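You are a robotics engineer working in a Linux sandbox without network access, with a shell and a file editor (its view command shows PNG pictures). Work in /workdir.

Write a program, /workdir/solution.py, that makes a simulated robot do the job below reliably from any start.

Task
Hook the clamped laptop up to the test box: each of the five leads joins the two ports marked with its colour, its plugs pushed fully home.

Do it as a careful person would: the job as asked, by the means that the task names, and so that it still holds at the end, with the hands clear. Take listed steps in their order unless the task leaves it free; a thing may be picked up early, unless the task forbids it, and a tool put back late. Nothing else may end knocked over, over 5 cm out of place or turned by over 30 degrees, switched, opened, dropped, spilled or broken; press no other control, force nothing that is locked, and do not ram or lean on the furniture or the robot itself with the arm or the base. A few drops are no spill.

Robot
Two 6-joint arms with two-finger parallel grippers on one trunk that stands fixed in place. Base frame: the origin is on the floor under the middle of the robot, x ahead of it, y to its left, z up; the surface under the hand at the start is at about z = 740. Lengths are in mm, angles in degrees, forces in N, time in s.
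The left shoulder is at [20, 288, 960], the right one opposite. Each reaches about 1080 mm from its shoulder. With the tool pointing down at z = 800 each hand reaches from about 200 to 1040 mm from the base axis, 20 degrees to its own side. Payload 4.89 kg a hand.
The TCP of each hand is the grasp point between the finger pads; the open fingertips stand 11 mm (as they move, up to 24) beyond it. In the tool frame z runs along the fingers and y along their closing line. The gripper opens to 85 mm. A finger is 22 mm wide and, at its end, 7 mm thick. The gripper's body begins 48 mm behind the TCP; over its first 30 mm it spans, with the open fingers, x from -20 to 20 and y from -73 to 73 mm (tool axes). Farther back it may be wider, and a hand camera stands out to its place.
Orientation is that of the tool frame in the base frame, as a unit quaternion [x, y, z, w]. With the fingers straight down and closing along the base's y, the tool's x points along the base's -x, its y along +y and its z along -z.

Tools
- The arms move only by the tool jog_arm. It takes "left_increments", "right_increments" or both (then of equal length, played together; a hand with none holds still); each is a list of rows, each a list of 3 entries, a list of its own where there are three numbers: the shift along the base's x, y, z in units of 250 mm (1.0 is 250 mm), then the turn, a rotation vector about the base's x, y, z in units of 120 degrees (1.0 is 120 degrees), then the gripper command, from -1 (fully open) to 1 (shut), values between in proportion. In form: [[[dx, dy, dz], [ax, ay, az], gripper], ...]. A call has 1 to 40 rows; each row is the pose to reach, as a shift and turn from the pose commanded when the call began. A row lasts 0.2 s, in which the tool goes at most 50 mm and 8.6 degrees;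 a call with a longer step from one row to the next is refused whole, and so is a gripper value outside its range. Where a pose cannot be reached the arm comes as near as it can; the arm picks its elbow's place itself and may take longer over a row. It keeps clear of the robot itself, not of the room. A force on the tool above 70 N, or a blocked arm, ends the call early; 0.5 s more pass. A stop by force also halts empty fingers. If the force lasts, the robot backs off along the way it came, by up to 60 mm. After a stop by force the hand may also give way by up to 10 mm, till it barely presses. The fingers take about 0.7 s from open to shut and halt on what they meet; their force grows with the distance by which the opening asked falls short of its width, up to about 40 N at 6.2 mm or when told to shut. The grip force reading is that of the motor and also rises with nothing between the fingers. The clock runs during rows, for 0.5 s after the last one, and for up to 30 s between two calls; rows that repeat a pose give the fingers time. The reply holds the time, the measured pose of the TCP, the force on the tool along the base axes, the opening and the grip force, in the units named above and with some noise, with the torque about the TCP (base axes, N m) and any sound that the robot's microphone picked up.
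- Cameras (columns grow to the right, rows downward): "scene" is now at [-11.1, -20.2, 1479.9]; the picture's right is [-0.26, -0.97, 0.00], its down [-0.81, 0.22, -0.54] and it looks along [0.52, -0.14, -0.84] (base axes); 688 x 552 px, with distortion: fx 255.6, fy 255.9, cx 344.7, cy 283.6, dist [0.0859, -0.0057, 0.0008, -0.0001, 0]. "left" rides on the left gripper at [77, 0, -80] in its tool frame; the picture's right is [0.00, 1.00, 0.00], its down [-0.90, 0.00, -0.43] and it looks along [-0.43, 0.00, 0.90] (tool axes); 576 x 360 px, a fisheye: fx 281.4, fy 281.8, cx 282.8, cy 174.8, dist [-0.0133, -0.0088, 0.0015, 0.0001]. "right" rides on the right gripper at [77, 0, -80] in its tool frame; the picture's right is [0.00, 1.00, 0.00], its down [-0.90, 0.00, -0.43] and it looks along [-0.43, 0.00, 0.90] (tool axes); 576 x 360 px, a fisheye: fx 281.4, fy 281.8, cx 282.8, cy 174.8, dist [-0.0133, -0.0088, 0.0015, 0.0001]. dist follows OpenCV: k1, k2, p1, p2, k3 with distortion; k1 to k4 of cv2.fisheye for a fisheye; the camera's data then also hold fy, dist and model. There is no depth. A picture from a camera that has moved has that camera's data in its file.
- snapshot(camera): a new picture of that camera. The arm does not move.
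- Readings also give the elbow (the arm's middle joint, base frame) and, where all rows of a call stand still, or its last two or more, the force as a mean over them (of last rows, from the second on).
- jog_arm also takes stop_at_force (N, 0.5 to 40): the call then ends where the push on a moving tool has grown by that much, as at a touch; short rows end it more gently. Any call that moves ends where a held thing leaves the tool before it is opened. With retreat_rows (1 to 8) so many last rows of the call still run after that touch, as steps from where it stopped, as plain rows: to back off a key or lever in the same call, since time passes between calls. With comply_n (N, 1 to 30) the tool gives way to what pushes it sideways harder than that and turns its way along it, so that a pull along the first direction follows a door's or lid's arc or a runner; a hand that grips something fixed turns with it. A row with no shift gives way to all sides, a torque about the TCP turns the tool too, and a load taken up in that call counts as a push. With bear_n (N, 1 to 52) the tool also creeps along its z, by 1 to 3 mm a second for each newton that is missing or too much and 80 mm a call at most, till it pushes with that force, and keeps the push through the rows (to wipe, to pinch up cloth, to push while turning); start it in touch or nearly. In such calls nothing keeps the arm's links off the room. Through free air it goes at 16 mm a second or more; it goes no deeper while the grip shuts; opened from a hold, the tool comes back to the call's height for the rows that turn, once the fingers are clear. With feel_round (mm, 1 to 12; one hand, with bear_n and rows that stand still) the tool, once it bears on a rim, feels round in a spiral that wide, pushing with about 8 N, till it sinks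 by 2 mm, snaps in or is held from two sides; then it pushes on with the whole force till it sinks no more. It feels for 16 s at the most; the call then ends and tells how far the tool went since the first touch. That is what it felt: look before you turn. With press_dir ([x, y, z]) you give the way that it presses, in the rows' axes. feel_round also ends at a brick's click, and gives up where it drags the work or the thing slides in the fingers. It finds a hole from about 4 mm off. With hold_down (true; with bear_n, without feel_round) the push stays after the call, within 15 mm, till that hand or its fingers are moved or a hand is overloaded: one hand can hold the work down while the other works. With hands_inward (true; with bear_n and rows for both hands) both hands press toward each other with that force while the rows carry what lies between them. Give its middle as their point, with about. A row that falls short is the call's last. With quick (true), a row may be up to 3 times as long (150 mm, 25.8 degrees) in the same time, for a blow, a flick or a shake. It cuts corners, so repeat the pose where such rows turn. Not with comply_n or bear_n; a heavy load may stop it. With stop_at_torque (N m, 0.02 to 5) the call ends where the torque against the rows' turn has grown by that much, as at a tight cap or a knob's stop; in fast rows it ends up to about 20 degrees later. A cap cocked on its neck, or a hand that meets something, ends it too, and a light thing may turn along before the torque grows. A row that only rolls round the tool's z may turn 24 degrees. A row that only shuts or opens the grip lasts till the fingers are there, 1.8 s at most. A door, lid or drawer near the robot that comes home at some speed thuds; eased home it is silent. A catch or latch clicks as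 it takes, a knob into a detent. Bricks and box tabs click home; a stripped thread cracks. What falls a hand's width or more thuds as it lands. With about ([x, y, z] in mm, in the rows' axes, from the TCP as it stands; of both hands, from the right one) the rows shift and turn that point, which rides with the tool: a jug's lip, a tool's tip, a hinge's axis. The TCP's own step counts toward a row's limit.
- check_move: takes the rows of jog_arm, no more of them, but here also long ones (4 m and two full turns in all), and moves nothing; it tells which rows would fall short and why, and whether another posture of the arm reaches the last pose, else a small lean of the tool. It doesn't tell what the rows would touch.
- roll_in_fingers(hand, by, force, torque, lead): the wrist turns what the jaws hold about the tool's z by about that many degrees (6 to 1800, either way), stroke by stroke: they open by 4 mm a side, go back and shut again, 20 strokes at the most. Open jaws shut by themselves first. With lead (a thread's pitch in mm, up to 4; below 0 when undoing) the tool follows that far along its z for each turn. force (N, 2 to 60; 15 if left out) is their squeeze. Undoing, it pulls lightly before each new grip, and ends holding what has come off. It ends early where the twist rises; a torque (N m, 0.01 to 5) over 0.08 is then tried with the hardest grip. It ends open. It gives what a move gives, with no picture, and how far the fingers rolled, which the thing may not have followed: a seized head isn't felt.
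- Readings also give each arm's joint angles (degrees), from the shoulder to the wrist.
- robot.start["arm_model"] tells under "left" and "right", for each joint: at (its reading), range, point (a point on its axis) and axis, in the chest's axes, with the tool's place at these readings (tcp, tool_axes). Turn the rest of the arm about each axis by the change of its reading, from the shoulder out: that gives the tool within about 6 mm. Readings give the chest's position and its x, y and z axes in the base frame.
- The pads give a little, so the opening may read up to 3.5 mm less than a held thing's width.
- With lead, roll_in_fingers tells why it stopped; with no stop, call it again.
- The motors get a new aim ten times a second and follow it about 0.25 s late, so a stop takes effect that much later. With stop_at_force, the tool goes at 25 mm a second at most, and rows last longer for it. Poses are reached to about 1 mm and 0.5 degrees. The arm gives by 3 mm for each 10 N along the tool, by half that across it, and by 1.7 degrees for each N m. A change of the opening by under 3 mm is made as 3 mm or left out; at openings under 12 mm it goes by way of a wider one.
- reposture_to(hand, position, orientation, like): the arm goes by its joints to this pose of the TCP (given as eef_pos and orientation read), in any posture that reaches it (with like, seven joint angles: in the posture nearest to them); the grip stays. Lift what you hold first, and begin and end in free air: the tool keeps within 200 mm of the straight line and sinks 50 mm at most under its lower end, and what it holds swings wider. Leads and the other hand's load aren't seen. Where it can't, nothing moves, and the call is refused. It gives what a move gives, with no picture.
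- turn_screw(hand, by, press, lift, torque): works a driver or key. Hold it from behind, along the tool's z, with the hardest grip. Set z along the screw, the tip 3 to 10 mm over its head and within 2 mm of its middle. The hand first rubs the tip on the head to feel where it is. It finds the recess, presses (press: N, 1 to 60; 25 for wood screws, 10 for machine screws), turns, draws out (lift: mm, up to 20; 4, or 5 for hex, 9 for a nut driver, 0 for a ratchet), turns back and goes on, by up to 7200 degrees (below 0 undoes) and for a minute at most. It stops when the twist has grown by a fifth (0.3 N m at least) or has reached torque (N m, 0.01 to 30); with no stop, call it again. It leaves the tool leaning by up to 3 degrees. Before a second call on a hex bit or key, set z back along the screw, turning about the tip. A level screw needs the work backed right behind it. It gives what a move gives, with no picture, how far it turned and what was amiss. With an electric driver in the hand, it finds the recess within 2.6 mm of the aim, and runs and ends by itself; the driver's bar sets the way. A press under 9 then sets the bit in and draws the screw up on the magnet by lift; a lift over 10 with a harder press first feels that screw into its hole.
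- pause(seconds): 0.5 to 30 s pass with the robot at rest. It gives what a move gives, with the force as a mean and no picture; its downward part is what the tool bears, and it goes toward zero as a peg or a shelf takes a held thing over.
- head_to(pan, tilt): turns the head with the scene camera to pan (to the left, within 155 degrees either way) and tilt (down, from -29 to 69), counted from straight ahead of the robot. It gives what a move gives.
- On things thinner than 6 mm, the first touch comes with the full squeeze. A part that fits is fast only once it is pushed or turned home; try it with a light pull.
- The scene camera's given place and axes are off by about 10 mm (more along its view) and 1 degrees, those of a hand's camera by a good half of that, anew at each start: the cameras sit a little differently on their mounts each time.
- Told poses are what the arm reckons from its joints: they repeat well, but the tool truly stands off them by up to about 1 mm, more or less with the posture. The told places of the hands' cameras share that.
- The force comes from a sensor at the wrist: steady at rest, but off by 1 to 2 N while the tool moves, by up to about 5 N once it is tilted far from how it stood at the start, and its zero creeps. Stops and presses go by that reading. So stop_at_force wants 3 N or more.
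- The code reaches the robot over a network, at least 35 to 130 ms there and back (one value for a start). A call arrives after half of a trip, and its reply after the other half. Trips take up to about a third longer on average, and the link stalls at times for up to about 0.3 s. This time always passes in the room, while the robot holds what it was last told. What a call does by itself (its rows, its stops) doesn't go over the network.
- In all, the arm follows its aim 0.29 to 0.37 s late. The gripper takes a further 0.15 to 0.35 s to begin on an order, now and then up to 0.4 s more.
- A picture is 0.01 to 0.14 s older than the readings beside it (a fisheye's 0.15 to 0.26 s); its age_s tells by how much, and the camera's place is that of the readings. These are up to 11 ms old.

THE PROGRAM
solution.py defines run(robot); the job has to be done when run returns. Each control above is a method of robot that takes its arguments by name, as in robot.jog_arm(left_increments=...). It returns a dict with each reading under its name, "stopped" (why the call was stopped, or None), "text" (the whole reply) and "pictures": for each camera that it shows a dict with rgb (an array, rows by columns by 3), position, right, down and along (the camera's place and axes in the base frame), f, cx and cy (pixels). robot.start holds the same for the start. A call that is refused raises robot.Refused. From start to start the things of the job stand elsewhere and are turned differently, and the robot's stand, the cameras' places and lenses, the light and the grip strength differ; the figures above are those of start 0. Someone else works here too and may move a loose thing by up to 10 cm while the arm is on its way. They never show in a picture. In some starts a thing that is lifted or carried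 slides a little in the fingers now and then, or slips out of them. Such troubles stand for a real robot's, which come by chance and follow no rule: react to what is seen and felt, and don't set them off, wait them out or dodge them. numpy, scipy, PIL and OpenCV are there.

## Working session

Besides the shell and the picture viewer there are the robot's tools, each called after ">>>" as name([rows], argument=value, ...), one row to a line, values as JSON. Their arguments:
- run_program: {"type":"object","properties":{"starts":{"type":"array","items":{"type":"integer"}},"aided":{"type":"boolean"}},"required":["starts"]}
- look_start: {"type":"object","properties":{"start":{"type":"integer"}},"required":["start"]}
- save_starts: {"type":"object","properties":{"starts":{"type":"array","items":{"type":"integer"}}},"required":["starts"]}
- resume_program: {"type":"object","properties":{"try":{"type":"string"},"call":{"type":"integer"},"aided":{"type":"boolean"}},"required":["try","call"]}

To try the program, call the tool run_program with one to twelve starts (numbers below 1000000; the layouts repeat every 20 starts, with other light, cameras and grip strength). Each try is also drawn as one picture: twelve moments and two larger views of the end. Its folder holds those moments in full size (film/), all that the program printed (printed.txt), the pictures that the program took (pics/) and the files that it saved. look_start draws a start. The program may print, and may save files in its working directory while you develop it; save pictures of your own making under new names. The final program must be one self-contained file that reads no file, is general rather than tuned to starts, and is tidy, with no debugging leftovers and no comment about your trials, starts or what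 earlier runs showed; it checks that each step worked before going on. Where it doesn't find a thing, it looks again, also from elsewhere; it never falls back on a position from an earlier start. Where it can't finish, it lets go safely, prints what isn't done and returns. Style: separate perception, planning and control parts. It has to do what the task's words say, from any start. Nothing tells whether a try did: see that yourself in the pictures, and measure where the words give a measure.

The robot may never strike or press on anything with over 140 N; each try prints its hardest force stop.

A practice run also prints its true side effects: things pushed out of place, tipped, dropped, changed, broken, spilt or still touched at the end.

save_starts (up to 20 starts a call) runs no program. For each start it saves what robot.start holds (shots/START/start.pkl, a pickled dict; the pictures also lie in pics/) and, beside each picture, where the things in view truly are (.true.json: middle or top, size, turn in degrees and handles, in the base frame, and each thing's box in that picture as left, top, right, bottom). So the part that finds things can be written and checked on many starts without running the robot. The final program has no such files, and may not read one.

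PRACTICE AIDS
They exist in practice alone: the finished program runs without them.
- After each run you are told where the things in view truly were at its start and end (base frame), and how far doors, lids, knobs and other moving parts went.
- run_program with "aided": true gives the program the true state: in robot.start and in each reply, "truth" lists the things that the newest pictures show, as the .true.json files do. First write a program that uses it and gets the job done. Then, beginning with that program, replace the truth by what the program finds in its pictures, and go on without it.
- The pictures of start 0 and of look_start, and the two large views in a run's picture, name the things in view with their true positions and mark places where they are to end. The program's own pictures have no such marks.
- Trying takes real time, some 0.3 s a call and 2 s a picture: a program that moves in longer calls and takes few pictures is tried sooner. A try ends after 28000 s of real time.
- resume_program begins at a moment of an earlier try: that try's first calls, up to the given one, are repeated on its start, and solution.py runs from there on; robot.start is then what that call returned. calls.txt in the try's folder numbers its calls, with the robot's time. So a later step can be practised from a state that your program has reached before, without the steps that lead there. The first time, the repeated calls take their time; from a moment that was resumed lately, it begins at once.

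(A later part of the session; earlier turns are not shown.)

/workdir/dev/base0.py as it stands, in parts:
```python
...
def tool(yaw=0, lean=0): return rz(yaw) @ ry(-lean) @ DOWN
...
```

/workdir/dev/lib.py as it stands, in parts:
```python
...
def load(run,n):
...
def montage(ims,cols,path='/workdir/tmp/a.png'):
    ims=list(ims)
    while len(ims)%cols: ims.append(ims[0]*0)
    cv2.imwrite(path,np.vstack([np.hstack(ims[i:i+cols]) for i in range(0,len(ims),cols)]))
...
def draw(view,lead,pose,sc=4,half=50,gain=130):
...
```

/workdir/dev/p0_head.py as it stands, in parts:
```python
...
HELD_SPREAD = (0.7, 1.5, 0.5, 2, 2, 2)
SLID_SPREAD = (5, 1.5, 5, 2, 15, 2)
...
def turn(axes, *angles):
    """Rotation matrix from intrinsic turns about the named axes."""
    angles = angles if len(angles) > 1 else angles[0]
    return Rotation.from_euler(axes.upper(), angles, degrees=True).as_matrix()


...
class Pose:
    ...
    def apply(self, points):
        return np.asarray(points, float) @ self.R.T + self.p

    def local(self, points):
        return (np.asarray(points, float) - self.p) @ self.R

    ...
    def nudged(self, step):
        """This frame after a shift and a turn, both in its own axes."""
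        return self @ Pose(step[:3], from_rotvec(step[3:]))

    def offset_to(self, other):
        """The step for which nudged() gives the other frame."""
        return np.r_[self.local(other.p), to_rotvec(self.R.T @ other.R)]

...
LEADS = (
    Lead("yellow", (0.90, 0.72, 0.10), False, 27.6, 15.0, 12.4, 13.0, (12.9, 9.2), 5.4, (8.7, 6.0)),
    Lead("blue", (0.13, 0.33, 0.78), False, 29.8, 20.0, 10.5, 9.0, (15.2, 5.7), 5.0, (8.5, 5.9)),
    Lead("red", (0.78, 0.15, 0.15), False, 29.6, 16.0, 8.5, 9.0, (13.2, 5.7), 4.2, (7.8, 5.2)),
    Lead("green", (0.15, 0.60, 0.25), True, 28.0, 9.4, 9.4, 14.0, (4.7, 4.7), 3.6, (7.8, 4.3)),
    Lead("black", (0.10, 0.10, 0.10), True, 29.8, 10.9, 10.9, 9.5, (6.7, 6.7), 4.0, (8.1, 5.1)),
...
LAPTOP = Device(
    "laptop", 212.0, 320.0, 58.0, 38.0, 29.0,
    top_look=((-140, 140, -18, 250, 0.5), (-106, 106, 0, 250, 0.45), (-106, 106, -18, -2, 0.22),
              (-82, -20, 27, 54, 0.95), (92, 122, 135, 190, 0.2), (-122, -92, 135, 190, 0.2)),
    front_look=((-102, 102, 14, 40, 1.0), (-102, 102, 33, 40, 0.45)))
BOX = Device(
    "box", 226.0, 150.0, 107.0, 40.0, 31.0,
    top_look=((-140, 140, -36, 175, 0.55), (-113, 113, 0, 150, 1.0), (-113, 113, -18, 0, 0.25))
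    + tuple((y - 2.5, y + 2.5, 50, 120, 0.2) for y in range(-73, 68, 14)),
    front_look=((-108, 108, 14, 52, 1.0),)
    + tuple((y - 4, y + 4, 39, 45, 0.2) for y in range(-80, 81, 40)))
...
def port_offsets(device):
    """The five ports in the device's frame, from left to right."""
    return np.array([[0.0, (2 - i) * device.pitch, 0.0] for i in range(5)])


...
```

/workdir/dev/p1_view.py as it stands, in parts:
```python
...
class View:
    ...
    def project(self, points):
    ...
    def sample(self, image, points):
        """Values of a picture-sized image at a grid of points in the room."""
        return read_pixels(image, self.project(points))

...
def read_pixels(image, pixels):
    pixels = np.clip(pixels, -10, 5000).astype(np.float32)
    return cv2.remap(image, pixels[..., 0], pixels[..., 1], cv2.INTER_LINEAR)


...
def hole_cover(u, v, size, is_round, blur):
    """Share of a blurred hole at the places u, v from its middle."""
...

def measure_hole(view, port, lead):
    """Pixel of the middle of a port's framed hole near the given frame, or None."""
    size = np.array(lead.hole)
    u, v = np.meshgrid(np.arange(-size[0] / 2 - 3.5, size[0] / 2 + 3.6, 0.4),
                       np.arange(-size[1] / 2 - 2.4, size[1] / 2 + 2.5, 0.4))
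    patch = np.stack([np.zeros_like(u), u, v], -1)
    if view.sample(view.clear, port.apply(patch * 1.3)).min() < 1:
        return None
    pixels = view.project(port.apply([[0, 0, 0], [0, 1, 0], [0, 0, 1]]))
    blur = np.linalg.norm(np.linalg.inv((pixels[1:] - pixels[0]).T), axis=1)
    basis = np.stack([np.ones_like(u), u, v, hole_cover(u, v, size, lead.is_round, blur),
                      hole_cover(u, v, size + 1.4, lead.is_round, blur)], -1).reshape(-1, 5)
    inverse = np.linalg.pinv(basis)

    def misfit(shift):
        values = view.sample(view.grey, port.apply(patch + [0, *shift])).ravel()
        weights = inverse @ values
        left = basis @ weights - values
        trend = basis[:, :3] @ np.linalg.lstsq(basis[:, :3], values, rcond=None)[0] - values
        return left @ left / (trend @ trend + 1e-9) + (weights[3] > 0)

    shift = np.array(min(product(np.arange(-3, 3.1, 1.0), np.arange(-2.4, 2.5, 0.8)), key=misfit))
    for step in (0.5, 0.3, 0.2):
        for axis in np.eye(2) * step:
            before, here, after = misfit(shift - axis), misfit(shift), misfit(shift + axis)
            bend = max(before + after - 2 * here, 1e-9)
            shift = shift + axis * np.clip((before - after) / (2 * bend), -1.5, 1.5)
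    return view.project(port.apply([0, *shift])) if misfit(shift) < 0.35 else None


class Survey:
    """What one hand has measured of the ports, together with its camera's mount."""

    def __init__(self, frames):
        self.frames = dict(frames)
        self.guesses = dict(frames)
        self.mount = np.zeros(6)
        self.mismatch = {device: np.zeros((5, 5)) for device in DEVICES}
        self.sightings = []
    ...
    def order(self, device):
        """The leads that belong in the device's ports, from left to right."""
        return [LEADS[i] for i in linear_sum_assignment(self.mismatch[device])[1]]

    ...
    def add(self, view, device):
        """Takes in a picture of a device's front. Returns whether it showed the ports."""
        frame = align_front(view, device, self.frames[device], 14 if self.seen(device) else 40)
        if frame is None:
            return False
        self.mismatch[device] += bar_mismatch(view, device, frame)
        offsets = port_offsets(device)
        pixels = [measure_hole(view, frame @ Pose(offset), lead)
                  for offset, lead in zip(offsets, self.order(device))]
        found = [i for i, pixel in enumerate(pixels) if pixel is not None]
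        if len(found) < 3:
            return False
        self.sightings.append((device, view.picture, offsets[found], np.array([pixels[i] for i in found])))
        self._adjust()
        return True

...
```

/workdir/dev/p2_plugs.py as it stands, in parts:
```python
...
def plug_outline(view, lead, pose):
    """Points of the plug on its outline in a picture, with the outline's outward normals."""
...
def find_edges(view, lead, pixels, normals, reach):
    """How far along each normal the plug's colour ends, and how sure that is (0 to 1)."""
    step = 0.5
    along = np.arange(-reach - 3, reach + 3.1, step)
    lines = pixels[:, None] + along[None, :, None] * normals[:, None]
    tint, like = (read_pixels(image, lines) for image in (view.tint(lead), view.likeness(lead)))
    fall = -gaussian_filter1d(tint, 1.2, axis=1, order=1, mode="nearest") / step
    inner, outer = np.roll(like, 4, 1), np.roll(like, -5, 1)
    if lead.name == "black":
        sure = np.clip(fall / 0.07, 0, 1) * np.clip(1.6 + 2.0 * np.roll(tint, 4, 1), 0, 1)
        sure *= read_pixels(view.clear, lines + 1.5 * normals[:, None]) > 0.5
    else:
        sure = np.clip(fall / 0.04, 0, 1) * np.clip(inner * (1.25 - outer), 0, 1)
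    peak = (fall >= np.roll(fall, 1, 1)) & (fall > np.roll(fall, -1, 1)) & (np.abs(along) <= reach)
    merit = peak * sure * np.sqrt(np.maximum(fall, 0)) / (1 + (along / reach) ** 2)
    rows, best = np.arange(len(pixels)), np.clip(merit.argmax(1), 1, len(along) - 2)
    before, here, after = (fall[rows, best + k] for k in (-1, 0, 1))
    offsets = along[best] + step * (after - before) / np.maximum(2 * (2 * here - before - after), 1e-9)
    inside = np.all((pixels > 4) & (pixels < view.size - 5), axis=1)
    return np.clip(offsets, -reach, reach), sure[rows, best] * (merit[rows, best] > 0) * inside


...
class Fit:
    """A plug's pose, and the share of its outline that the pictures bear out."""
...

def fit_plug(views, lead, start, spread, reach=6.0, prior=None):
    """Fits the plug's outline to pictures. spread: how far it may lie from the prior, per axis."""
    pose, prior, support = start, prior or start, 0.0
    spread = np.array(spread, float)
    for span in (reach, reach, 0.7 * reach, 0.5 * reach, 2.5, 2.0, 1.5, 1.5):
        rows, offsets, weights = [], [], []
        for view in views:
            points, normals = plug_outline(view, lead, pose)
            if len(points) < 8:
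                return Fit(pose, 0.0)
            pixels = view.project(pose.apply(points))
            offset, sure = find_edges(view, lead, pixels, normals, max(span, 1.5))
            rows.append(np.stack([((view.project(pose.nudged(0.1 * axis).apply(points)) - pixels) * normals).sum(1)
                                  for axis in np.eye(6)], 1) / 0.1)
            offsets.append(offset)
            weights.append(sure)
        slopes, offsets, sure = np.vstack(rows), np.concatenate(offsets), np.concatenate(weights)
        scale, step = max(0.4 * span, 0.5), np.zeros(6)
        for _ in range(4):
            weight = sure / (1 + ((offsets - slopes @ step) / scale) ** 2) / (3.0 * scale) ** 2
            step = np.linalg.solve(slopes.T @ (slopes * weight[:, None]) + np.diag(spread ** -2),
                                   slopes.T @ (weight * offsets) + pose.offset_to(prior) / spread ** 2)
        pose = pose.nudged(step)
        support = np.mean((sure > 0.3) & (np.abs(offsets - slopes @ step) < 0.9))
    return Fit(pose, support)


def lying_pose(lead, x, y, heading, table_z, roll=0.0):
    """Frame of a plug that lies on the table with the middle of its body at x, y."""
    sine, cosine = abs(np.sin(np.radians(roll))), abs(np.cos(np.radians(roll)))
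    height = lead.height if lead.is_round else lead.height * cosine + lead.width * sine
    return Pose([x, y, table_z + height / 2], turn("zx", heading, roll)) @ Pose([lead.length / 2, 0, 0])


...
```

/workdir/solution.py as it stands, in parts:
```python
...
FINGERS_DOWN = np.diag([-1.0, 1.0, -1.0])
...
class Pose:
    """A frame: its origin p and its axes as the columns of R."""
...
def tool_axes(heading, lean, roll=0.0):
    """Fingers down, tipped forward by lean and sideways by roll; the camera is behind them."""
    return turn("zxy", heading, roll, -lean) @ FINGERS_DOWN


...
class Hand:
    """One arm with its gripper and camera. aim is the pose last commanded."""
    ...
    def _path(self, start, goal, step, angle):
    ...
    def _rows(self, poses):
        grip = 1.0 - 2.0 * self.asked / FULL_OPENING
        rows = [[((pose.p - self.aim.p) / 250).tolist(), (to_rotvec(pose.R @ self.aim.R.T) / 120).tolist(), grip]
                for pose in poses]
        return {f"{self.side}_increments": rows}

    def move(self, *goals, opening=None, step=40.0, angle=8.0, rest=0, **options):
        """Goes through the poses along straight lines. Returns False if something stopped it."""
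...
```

View /workdir/tmp/b.png

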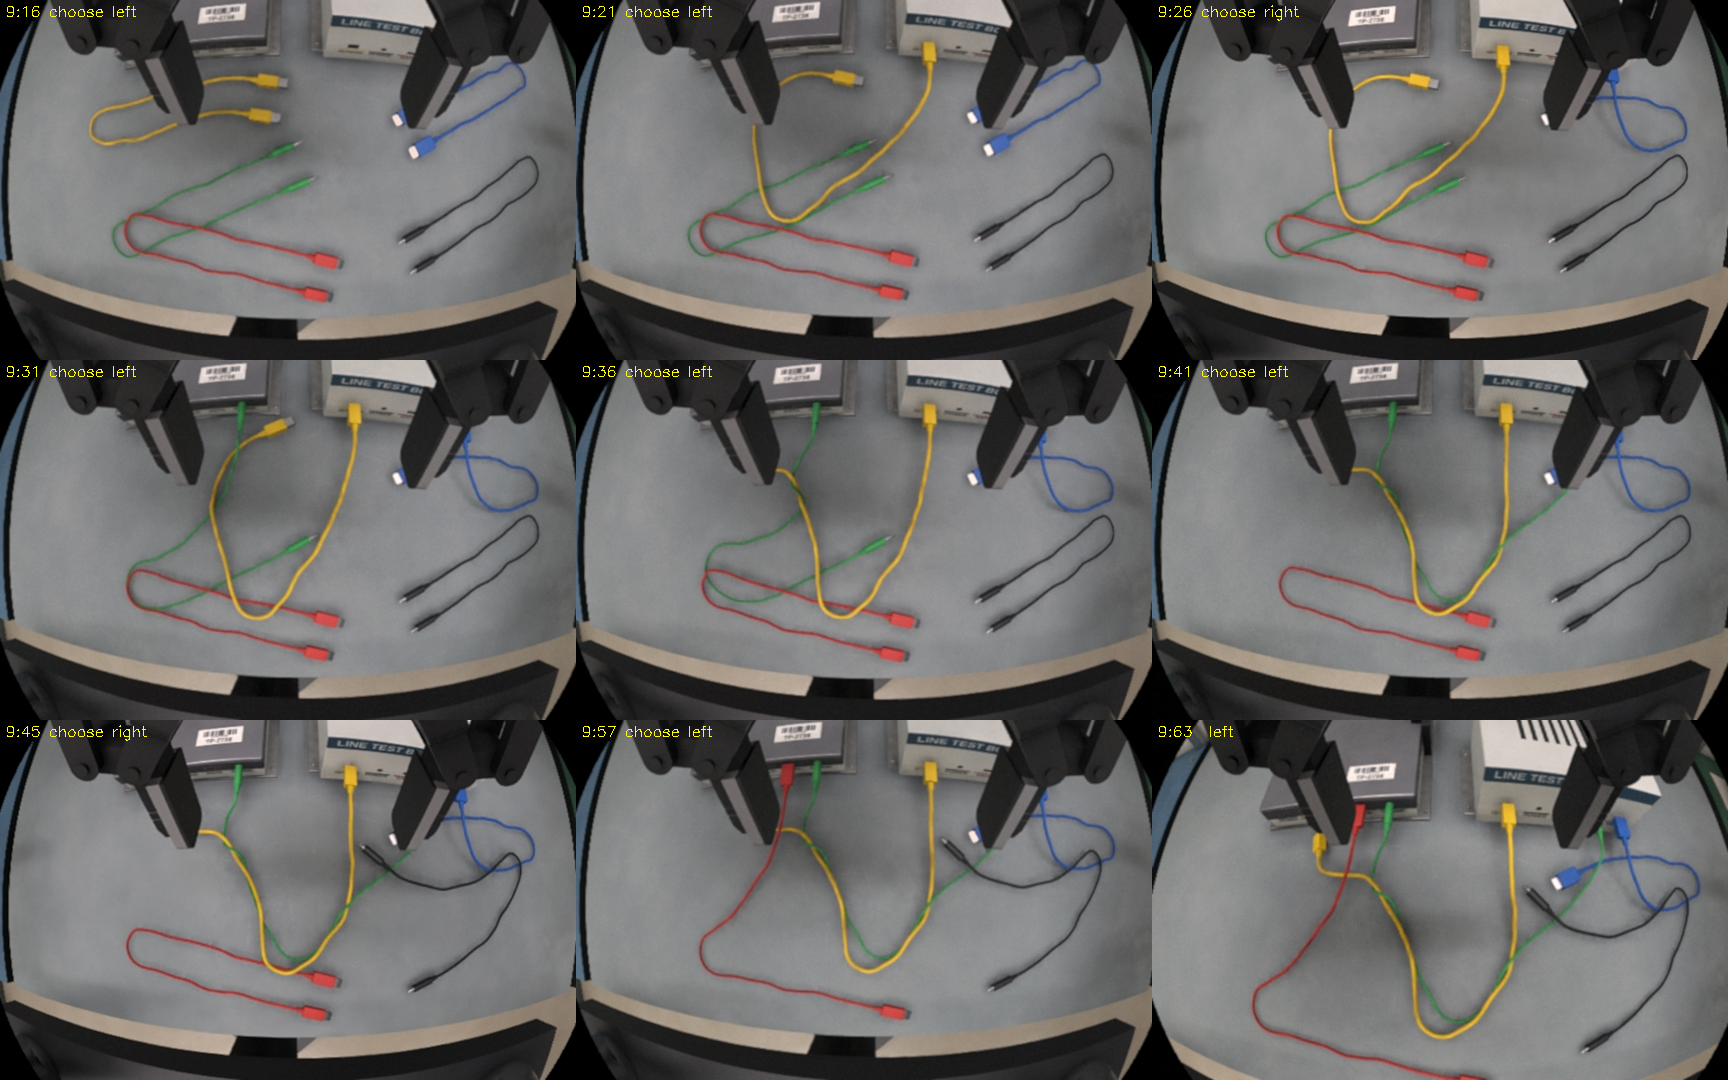

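View /workdir/tmp/a.png

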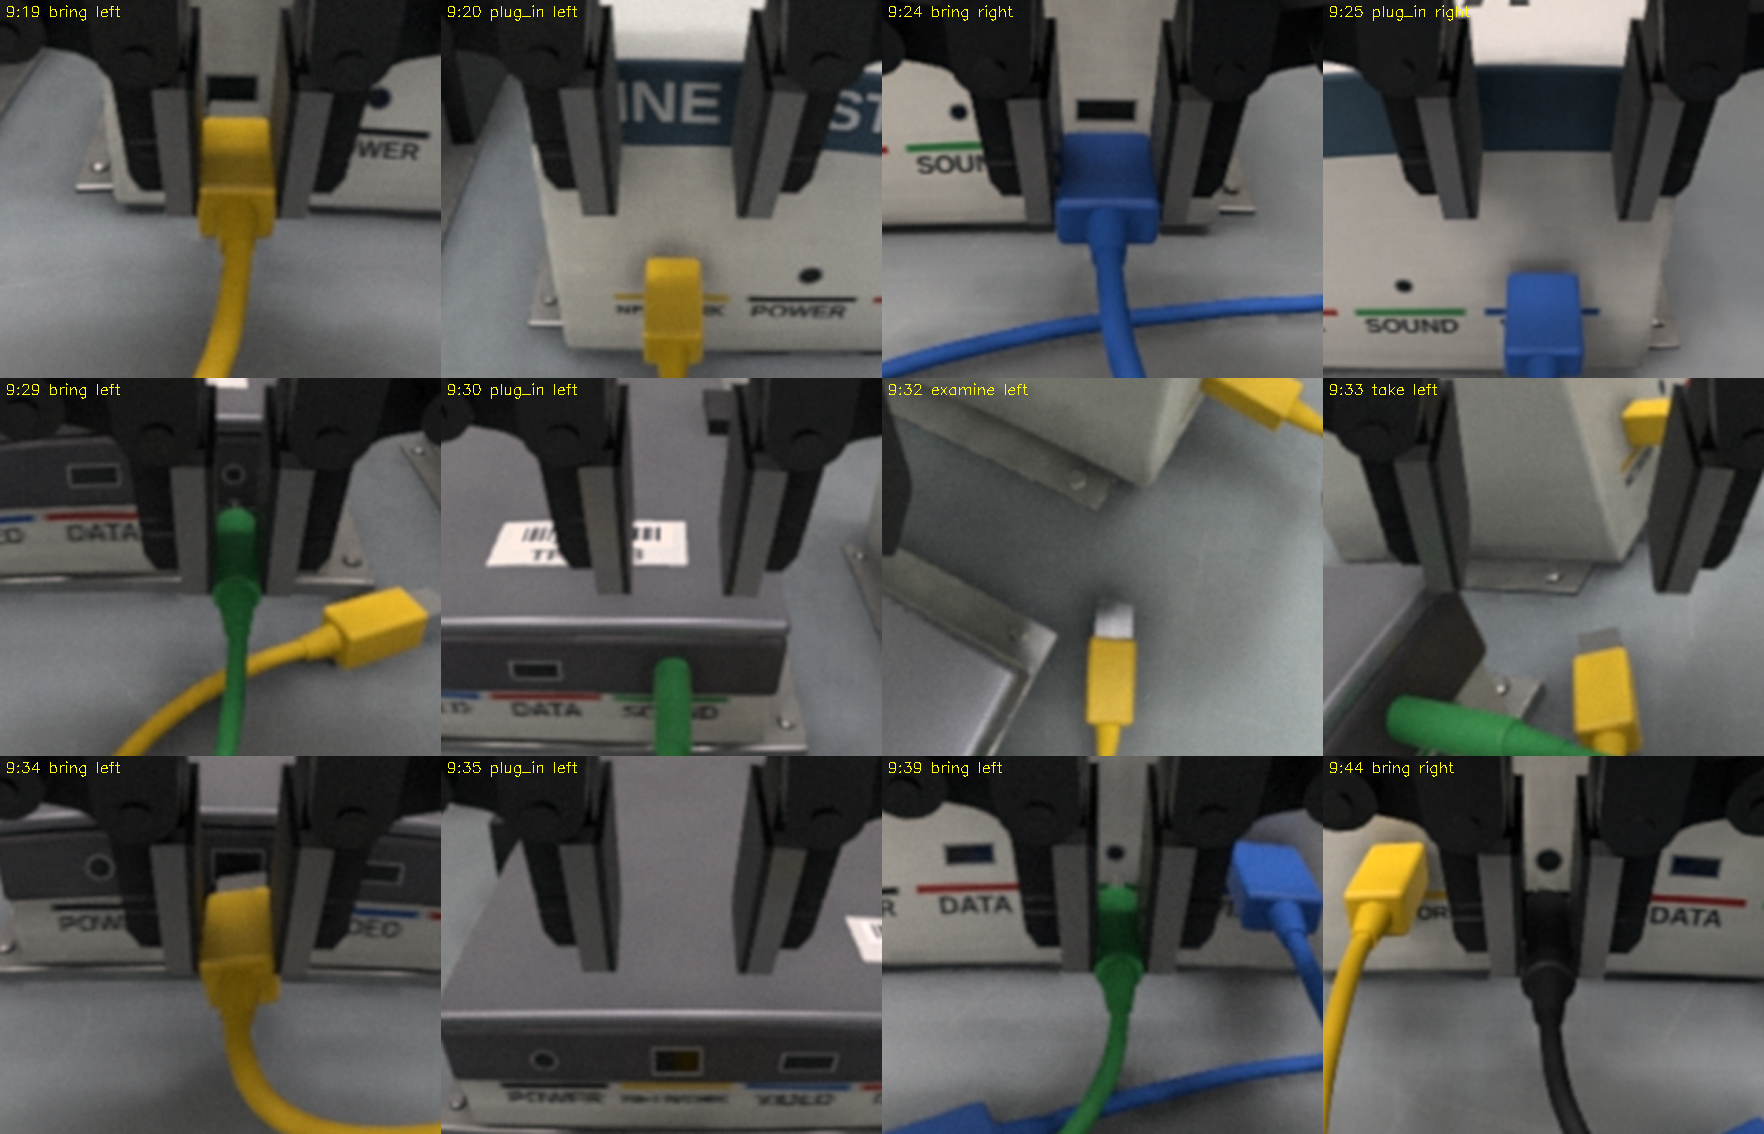

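```bash
cd /workdir; cat dev/p[0-5]*.py > solution.py; cat >> solution.py <<'E'
import re
def run(robot):
    H=[Hand(robot,'left'),Hand(robot,'right')]
    park=lambda h: h.move(Pose([480,h.sign*500,1030],FINGERS_DOWN))
    for h in H: park(h)
    xs=np.arange(380,170,-15)
    for h in H:
        h.move(Pose([420,h.sign*100,900],FINGERS_DOWN))
        for head in (-30,-60,-90,-120,-150,60,90,120):
          for lean,roll in ((12,0),(-10,0),(0,20),(35,0)):
            if head>0 and lean!=12: continue
            out=[]
            for y in (400,300,200,100,0,-100,-200,-300):
                R=tool_axes(h.sign*head,lean,-roll*h.sign*np.sign(head))
                pre=h._path(h.aim,Pose([420,h.sign*y,860],R),500,60)
                poses=pre+[Pose([x,h.sign*y,766],R) for x in xs]
                t=robot.check_move(**h._rows(poses))['text']
                m=re.search(r'short: row ([\d, to-]+)',t)
                if m:
                    k=int(re.findall(r'\d+',m.group(1))[0])-1-len(pre)
                    why=re.search(r'\(row \d+: ([^;]*)',t).group(1)
                    out.append((f'{xs[k]}' if k>=0 else 'pre')+('b' if 'body' in why else 'o' if 'other' in why else 'j' if 'joint' in why else 's' if 'self' in why else '?'))
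                    if out[-1][-1]=='?': print(t)
                else: out.append('ok')
            print(h.side,head*h.sign,lean,roll,' '.join(f'{o:>5}' for o in out))
        break
E
python - <<'E'
import json
for s in range(20):
    t=json.load(open(f'/workdir/shots/{s}/pics/000_scene.true.json'))['things']
    print(s,[(x['name'].split()[0],x['centre'][0],x['centre'][1],round((x['yaw']+270)%360-180)) for x in t if 'plug' in x['name'] and x['centre'][0]<330])
E
```

```text
0 [('black', 318.0, -230.0, 116), ('black', 275.0, -251.0, 116), ('red', 286.0, -110.0, -105), ('red', 239.0, -99.0, -104)]
1 []
2 [('black', 320.0, -75.0, 109), ('green', 289.0, 54.0, -110)]
3 [('black', 284.0, 70.0, 90), ('green', 324.0, 238.0, -97)]
4 [('black', 319.0, -142.0, 105), ('green', 290.0, 29.0, -92)]
5 [('black', 324.0, -161.0, 94), ('black', 276.0, -165.0, 94), ('green', 293.0, -34.0, -93)]
6 [('black', 304.0, -111.0, 128), ('blue', 317.0, -253.0, 84)]
7 []
8 [('green', 290.0, 222.0, -75)]
9 []
10 [('black', 321.0, -23.0, 99)]
11 [('black', 324.0, -8.0, 94), ('green', 318.0, 86.0, -78)]
12 [('black', 285.0, -86.0, 72), ('green', 315.0, 100.0, -62)]
13 [('black', 309.0, -225.0, 113), ('red', 286.0, -24.0, -102)]
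14 []
15 [('green', 295.0, 174.0, -78)]
16 [('black', 295.0, -131.0, 102), ('black', 248.0, -141.0, 102), ('green', 300.0, -27.0, -113), ('green', 256.0, -8.0, -114)]
17 [('black', 322.0, -113.0, 87), ('green', 288.0, 63.0, -68)]
18 [('red', 302.0, -48.0, -83), ('green', 307.0, 53.0, -125)]
19 [('black', 303.0, -23.0, 76), ('black', 256.0, -11.0, 76), ('green', 261.0, 188.0, -85), ('green', 249.0, 183.0, -76)]
```

>>> run_program(starts=[0], aided=true)

```text
start 0: the program ran to its end; ended at 18 s after 187 calls; force stops 0; side effects: none; picture: runs/010_start0/film.png
truly, at the start (base frame, mm): black power lead middle [367.0, -383.0, 743.0]; black power plug middle [318.0, -230.0, 745.0], turned 26.0 degrees; black power plug middle [275.0, -251.0, 745.0], turned 26.0 degrees; yellow network lead middle [482.0, 127.0, 743.0]; yellow network plug middle [516.0, -35.0, 746.0], turned 171.0 degrees; yellow network plug middle [469.0, -27.0, 746.0], turned 171.0 degrees; blue video lead middle [533.0, -372.0, 743.0]; blue video plug middle [480.0, -222.0, 745.0], turned 28.0 degrees; blue video plug middle [437.0, -244.0, 745.0], turned 28.0 degrees; red data lead middle [295.0, 50.0, 744.0]; red data plug middle [286.0, -110.0, 744.0], turned 165.0 degrees; red data plug middle [239.0, -99.0, 744.0], turned 166.0 degrees; green sound lead middle [340.0, 81.0, 742.0]; green sound plug middle [427.0, -56.0, 745.0], turned -156.0 degrees; green sound plug middle [383.0, -76.0, 745.0], turned -156.0 degrees
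truly, at the end (base frame, mm): black power lead middle [367.0, -383.0, 743.0]; black power plug middle [318.0, -230.0, 745.0], turned 26.0 degrees; black power plug middle [275.0, -251.0, 745.0], turned 26.0 degrees; yellow network lead middle [482.0, 127.0, 743.0]; yellow network plug middle [516.0, -35.0, 746.0], turned 171.0 degrees; yellow network plug middle [469.0, -27.0, 746.0], turned 171.0 degrees; blue video lead middle [533.0, -372.0, 743.0]; blue video plug middle [480.0, -222.0, 745.0], turned 28.0 degrees; blue video plug middle [437.0, -244.0, 745.0], turned 28.0 degrees; red data lead middle [295.0, 50.0, 744.0]; red data plug middle [286.0, -110.0, 744.0], turned 165.0 degrees; red data plug middle [239.0, -99.0, 744.0], turned 166.0 degrees; green sound lead middle [340.0, 81.0, 742.0]; green sound plug middle [427.0, -56.0, 745.0], turned -156.0 degrees; green sound plug middle [383.0, -76.0, 745.0], turned -156.0 degrees
left -30.0 12 0  380b  350b  290b  200b  200b  200b  200b  275o
left -30.0 -10 0  290b  245b  185b  185b  185b  185b  185b  230o
left -30.0 0 20  365b  290b  215b  215b  215b  215b  275o  320o
left -30.0 35 0  preb  preb  380b  275b  275b  275b  275b  350o
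left -60.0 12 0  350b  335b  290b  230b  230b  230b  230b  260o
left -60.0 -10 0  290b  260b  215b  215b  215b  215b  215b  245o
left -60.0 0 20  380b  350b  230b  230b  230b  230b  305o  335o
left -60.0 35 0  380b  380b  380b  290b  230b  230b  230b  230o
left -90.0 12 0  320b  320b  260b  230b  230b  230b  230b  230o
left -90.0 -10 0  320b  275b  230b  230b  230b  230b  230o  260o
left -90.0 0 20  380b  380b  305b  245b  245b  245b  275o  335o
left -90.0 35 0  290b  320b  320b  275b  230b  230b  230b  230b
left -120.0 12 0  290b  290b  230b  215b  215b  215b  215b  215o
left -120.0 -10 0  350b  305b  230b  230b  230b  230b  245o  290o
left -120.0 0 20  380b  380b  335b  230b  230b  230b  230b  305o
left -120.0 35 0  215b  245b  230b  215b  215b  215b  215b  215b
left -150.0 12 0  320j  260b  200b  185b  185b  185b  185b  215o
left -150.0 -10 0  365b  320b  230b  200b  200b  200b  245o  290o
left -150.0 0 20  prej  365b  335b  215b  215b  215b  215b  260o
left -150.0 35 0  335j  185b  185b  185b  185b  185b  185b  185b
left 60.0 12 0  350b  305b  230b  230b  230b  230b  245o  290o
left 90.0 12 0  320b  260b  230b  230b  230b  230b  230o  275o
left 120.0 12 0  290b  245b  215b  215b  215b  245j  305j  365j
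```

```bash
cd /workdir; cat > tmp/t5.py <<'E'
import sys; sys.path.insert(0,'/workdir/dev')
from lib import *
def H(x,z,p): return Pose([x,0,z],turn('zyx',180,p,180))
cases=[(19,'yellow',H(-13.9,26.6,-19.6)),(24,'blue',H(-13.5,27.3,-20)),(29,'green',H(-13.9,28.8,-19.8)),(39,'green',H(-14.1,28.8,-19.8)),(44,'black',H(-13.6,27.6,-19.8)),(52,'red',H(-13.6,27.9,-19.8))]
ims=[];ims2=[]
for n,l,h in cases:
    v=load(9,n); lead=LN[l]; e=v.tool@h
    a=fit_plug([v],lead,e,HELD_SPREAD,reach=4.); b=fit_plug([v],lead,e,SLID_SPREAD,reach=6.)
    print(n,v.tag,l,e.offset_to(a.pose),round(a.support,2),e.offset_to(b.pose),round(b.support,2))
    ims.append(draw(v,lead,a.pose,5,55,200)); 
montage(ims,3)
E
python tmp/t5.py
```

```text
19 bring yellow [ 0.51  0.44  0.13  0.02 -0.79 -0.08] 0.69 [ 3.89  0.42 -1.21  0.1  -4.69  0.15] 0.95
24 bring blue [0.41 0.63 0.05 0.23 0.38 1.18] 0.82 [ 2.42  0.3  -0.92  0.09 -0.97  0.71] 0.89
29 bring green [ 0.26  0.29  0.15  0.07 -0.06 -0.38] 0.81 [ 2.63  0.26 -0.85  0.01 -2.57 -0.2 ] 0.93
39 bring green [ 0.24  0.04  0.11  0.04  0.42 -0.3 ] 0.8 [ 2.31 -0.01 -0.89  0.02 -0.31 -0.28] 0.86
44 bring black [-0.21  0.08 -0.19 -0.02 -0.42  0.25] 0.26 [ 0.13  0.08 -0.5  -0.01 -0.74  0.26] 0.26
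52 bring red [-0.13  0.36 -0.44 -0.09  0.67  0.56] 0.73 [ 2.3   0.05 -1.8  -0.16 -0.49  0.18] 0.84
```

View /workdir/tmp/a.png

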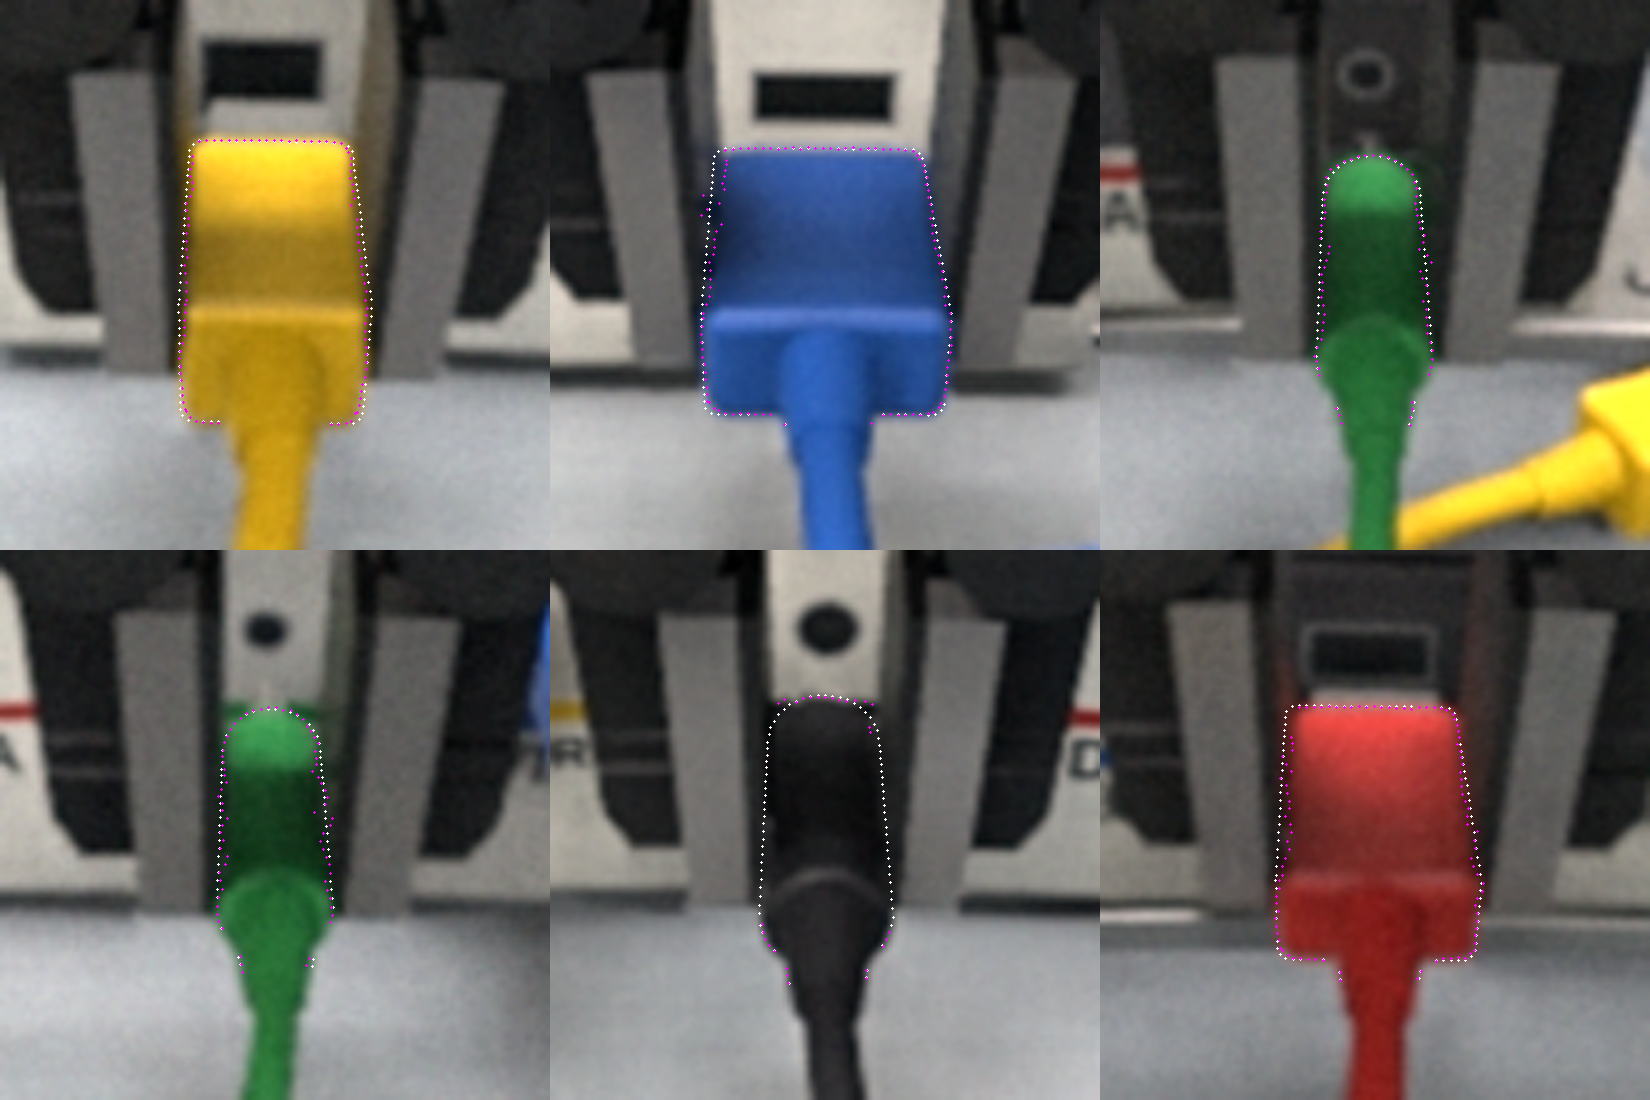

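```bash
cd /workdir; python - <<'E'
s=open('dev/p2_plugs.py').read()
s=s.replace('''        sure *= read_pixels(view.clear, lines + 1.5 * normals[:, None]) > 0.5
''','''        sure *= read_pixels(view.clear, lines + 1.5 * normals[:, None]) > 0.5
''')
a=s.index('def fit_plug'); b=s.index('def lying_pose')
s=s[:a]+'''def outline_errors(view, lead, pose, reach):
    """For each outline point: how it follows the pose's six axes, its error, and how sure that is.

    A seventh column stands for the shade next to the pads, which pulls an edge inward.
    """
    points, normals = plug_outline(view, lead, pose)
    if len(points) < 8:
        return np.zeros((30, 7)), np.zeros(30), np.zeros(30)
    pixels = view.project(pose.apply(points))
    offsets, sure = find_edges(view, lead, pixels, normals, reach)
    shaded = read_pixels(view.clear, (pixels + 2.5 * normals)[None])[0] < 0.5
    slopes = [((view.project(pose.nudged(0.1 * axis).apply(points)) - pixels) * normals).sum(1) / 0.1
              for axis in np.eye(6)]
    keep = ~shaded if lead.name == "black" and shaded.mean() < 0.9 else np.ones_like(shaded)
    return np.column_stack([*slopes, -1.0 * shaded])[keep], offsets[keep], sure[keep]


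def fit_plug(views, lead, start, spread, reach=6.0, prior=None):
    """Fits the plug's outline to pictures. spread: how far it may lie from the prior, per axis."""
    pose, prior, support = start, prior or start, 0.0
    stiffness = np.r_[spread, 0.6] ** -2.0
    for span in (reach, reach, 0.7 * reach, 0.5 * reach, 2.5, 2.0, 1.8, 1.8):
        errors = [outline_errors(view, lead, pose, max(span, 1.8)) for view in views]
        slopes, offsets, sure = (np.concatenate(column) for column in zip(*errors))
        scale, step = max(0.4 * span, 0.5), np.zeros(7)
        for _ in range(4):
            weight = sure / (1 + ((offsets - slopes @ step) / scale) ** 2) / (3.0 * scale) ** 2
            step = np.linalg.solve(slopes.T @ (slopes * weight[:, None]) + np.diag(stiffness),
                                   slopes.T @ (weight * offsets) + np.r_[pose.offset_to(prior), 0.6] * stiffness)
        pose = pose.nudged(step[:6])
        support = np.mean((sure > 0.3) & (np.abs(offsets - slopes @ step) < 0.9))
    return Fit(pose, support)


'''+s[b:]
open('dev/p2_plugs.py','w').write(s)

s=open('dev/p1_view.py').read()
old=s[s.index('    if view.sample(view.clear, port.apply(patch * 1.3))'):s.index('    shift = np.array(min(product')]
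new='''    shown = view.sample(view.clear, port.apply(patch * [1, 1.1, 1.1])).ravel() > 0.99
    if not shown[np.abs(u.ravel()) < size[0] / 2 + 1.4].all():
        return None
    pixels = view.project(port.apply([[0, 0, 0], [0, 1, 0], [0, 0, 1]]))
    blur = np.linalg.norm(np.linalg.inv((pixels[1:] - pixels[0]).T), axis=1)
    basis = np.stack([np.ones_like(u), u, v, hole_cover(u, v, size, lead.is_round, blur),
                      hole_cover(u, v, size + 1.4, lead.is_round, blur)], -1).reshape(-1, 5)[shown]
    inverse = np.linalg.pinv(basis)

    def misfit(shift):
        values = view.sample(view.grey, port.apply(patch + [0, *shift])).ravel()[shown]
        weights = inverse @ values
        left = basis @ weights - values
        trend = basis[:, :3] @ np.linalg.lstsq(basis[:, :3], values, rcond=None)[0] - values
        return left @ left / (trend @ trend + 1e-9) + (weights[3] > 0)

'''
s=s.replace(old,new)
s=s.replace('''def measure_hole(view, port, lead):''','''def measure_hole(view, port, lead, reach=3.0):''')
s=s.replace("product(np.arange(-3, 3.1, 1.0), np.arange(-2.4, 2.5, 0.8))","product(np.linspace(-reach, reach, 7), 0.8 * np.linspace(-reach, reach, 7))")
open('dev/p1_view.py','w').write(s)
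E
python tmp/t5.py; cat > tmp/t6.py <<'E'
import sys; sys.path.insert(0,'/workdir/dev')
from lib import *
for n,d in ((19,BOX),(24,BOX),(29,LAPTOP),(34,LAPTOP),(39,BOX),(44,BOX),(48,BOX),(52,LAPTOP)):
    v=load(9,n); out=[]
    for lead in LEADS:
        port=v.survey.port(d,lead); px=None if (d,lead) in v.site.seated else measure_hole(v,port,lead,1.2)
        if px is not None:
            P=v.project(port.apply([[0,0,0],[0,1,0],[0,0,1]])); out.append(f'{lead.name}{np.linalg.solve((P[1:]-P[0]).T,px-P[0])}')
    print(n,v.side,d.name,*out)
E
python tmp/t6.py
```

```text
19 bring yellow [ 0.25  0.49  0.23  0.11 -0.43 -0.01] 0.9 [ 1.68  0.47 -0.23  0.11 -2.49  0.08] 0.95
24 bring blue [ 0.23  0.18  0.11 -0.03  0.61  0.36] 0.86 [ 0.95  0.13 -0.24 -0.03  0.18  0.3 ] 0.9
29 bring green [ 0.17  0.33  0.19 -0.04 -0.07 -0.26] 0.92 [ 0.03  0.35  0.45 -0.03 -0.66 -0.21] 0.91
39 bring green [ 0.16  0.16  0.15  0.    0.22 -0.06] 0.84 [ 0.07  0.16  0.28  0.01  0.27 -0.09] 0.85
44 bring black [-0.18 -0.07 -0.15 -0.02 -0.46 -0.01] 0.81 [-0.01 -0.07 -0.36 -0.   -0.76  0.02] 0.85
52 bring red [-0.22  0.1  -0.35 -0.04  0.61  0.12] 0.85 [ 0.47  0.05 -0.89 -0.19  0.82  0.04] 0.85
19 left box blue[0.48 0.16] green[0.44 0.22]
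24 right box black[0.35 0.06]
29 left laptop yellow[0.21 0.15] black[0.19 0.2 ]
34 left laptop
39 left box black[0.05 0.1 ]
44 right box
48 right box
52 left laptop black[0.11 0.13]
```

```bash
cd /workdir; python - <<'E'
s=open('dev/p1_view.py').read()
a=s.index('def measure_hole'); b=s.index('class Survey')
s=s[:a]+'''def hole_patch(lead, margin):
    """A grid over a port's hole and the face around it, in the port's frame."""
    wide, high = np.array(lead.hole) / 2 + [margin, 0.7 * margin]
    u, v = np.meshgrid(np.linspace(-wide, wide, int(5 * wide)), np.linspace(-high, high, int(5 * high)))
    return np.stack([np.zeros_like(u), u, v], -1)


def measure_hole(view, port, lead, reach=3.0, margin=3.5):
    """The port's frame shifted to where the picture shows its framed hole, or None."""
    size, patch = np.array(lead.hole), hole_patch(lead, margin)
    u, v = patch[..., 1], patch[..., 2]
    pixels = view.project(port.apply([[0, 0, 0], [0, 1, 0], [0, 0, 1]]))
    blur = np.linalg.norm(np.linalg.inv((pixels[1:] - pixels[0]).T), axis=1)
    basis = np.stack([np.ones_like(u), u, v, hole_cover(u, v, size, lead.is_round, blur),
                      hole_cover(u, v, size + 1.4, lead.is_round, blur)], -1).reshape(-1, 5)
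    inverse = np.linalg.pinv(basis)

    def misfit(shift):
        values = view.sample(view.grey, port.apply(patch + [0, *shift])).ravel()
        weights = inverse @ values
        left = basis @ weights - values
        trend = basis[:, :3] @ np.linalg.lstsq(basis[:, :3], values, rcond=None)[0] - values
        return left @ left / (trend @ trend + 1e-9) + (weights[3] > 0)

    steps = np.linspace(-reach, reach, 7)
    shift = np.array(min(product(steps, 0.8 * steps), key=misfit))
    for step in (0.5, 0.3, 0.2):
        for axis in np.eye(2) * step:
            before, here, after = misfit(shift - axis), misfit(shift), misfit(shift + axis)
            bend = max(before + after - 2 * here, 1e-9)
            shift = shift + axis * np.clip((before - after) / (2 * bend), -1.5, 1.5)
    return port @ Pose([0, *shift]) if misfit(shift) < 0.35 else None


'''+s[b:]
s=s.replace('''        offsets = port_offsets(device)
        pixels = [measure_hole(view, frame @ Pose(offset), lead)
                  for offset, lead in zip(offsets, self.order(device))]
        found = [i for i, pixel in enumerate(pixels) if pixel is not None]
        if len(found) < 3:
            return False
        self.sightings.append((device, view.picture, offsets[found], np.array([pixels[i] for i in found])))
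''','''        offsets, pixels = [], []
        for offset, lead in zip(port_offsets(device), self.order(device)):
            port = frame @ Pose(offset)
            in_sight = view.sample(view.clear, port.apply(hole_patch(lead, 6.0))).min() == 1
            hole = measure_hole(view, port, lead) if in_sight else None
            if hole:
                offsets.append(offset)
                pixels.append(view.project(hole.p))
        if len(offsets) < 3:
            return False
        self.sightings.append((device, view.picture, np.array(offsets), np.array(pixels)))
''')
open('dev/p1_view.py','w').write(s)
E
cat > tmp/t6.py <<'E'
import sys; sys.path.insert(0,'/workdir/dev')
from lib import *
for n,d,l in ((19,BOX,'yellow'),(24,BOX,'blue'),(29,LAPTOP,'green'),(34,LAPTOP,'yellow'),(39,BOX,'green'),(44,BOX,'black'),(48,BOX,'black'),(52,LAPTOP,'red')):
    v=load(9,n); lead=LN[l]; port=v.survey.port(d,lead)
    print(n,v.side,d.name,l,[(h and port.local(h.p)[1:]) if h else None for h in (measure_hole(v,port,lead,1.2,m) for m in (1.2,1.6,2.0))])
E
python tmp/t6.py
```

```text
19 left box yellow [array([0.05, 1.32]), array([0.02, 1.3 ]), array([-0.04,  1.28])]
24 right box blue [array([ 0.09, -0.01]), array([ 0.08, -0.  ]), array([ 0.08, -0.01])]
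29 left laptop green [array([0.18, 0.07]), array([0.17, 0.07]), array([0.16, 0.07])]
34 left laptop yellow [None, None, None]
39 left box green [array([0.14, 0.11]), array([0.08, 0.1 ]), array([0.  , 0.11])]
44 right box black [array([0.01, 0.01]), array([0.03, 0.02]), array([0.05, 0.03])]
48 right box black [array([ 0.15, -0.06]), array([ 0.15, -0.05]), array([ 0.1 , -0.05])]
52 left laptop red [array([-0.01,  0.02]), array([-0.01,  0.06]), array([0.01, 0.12])]
```

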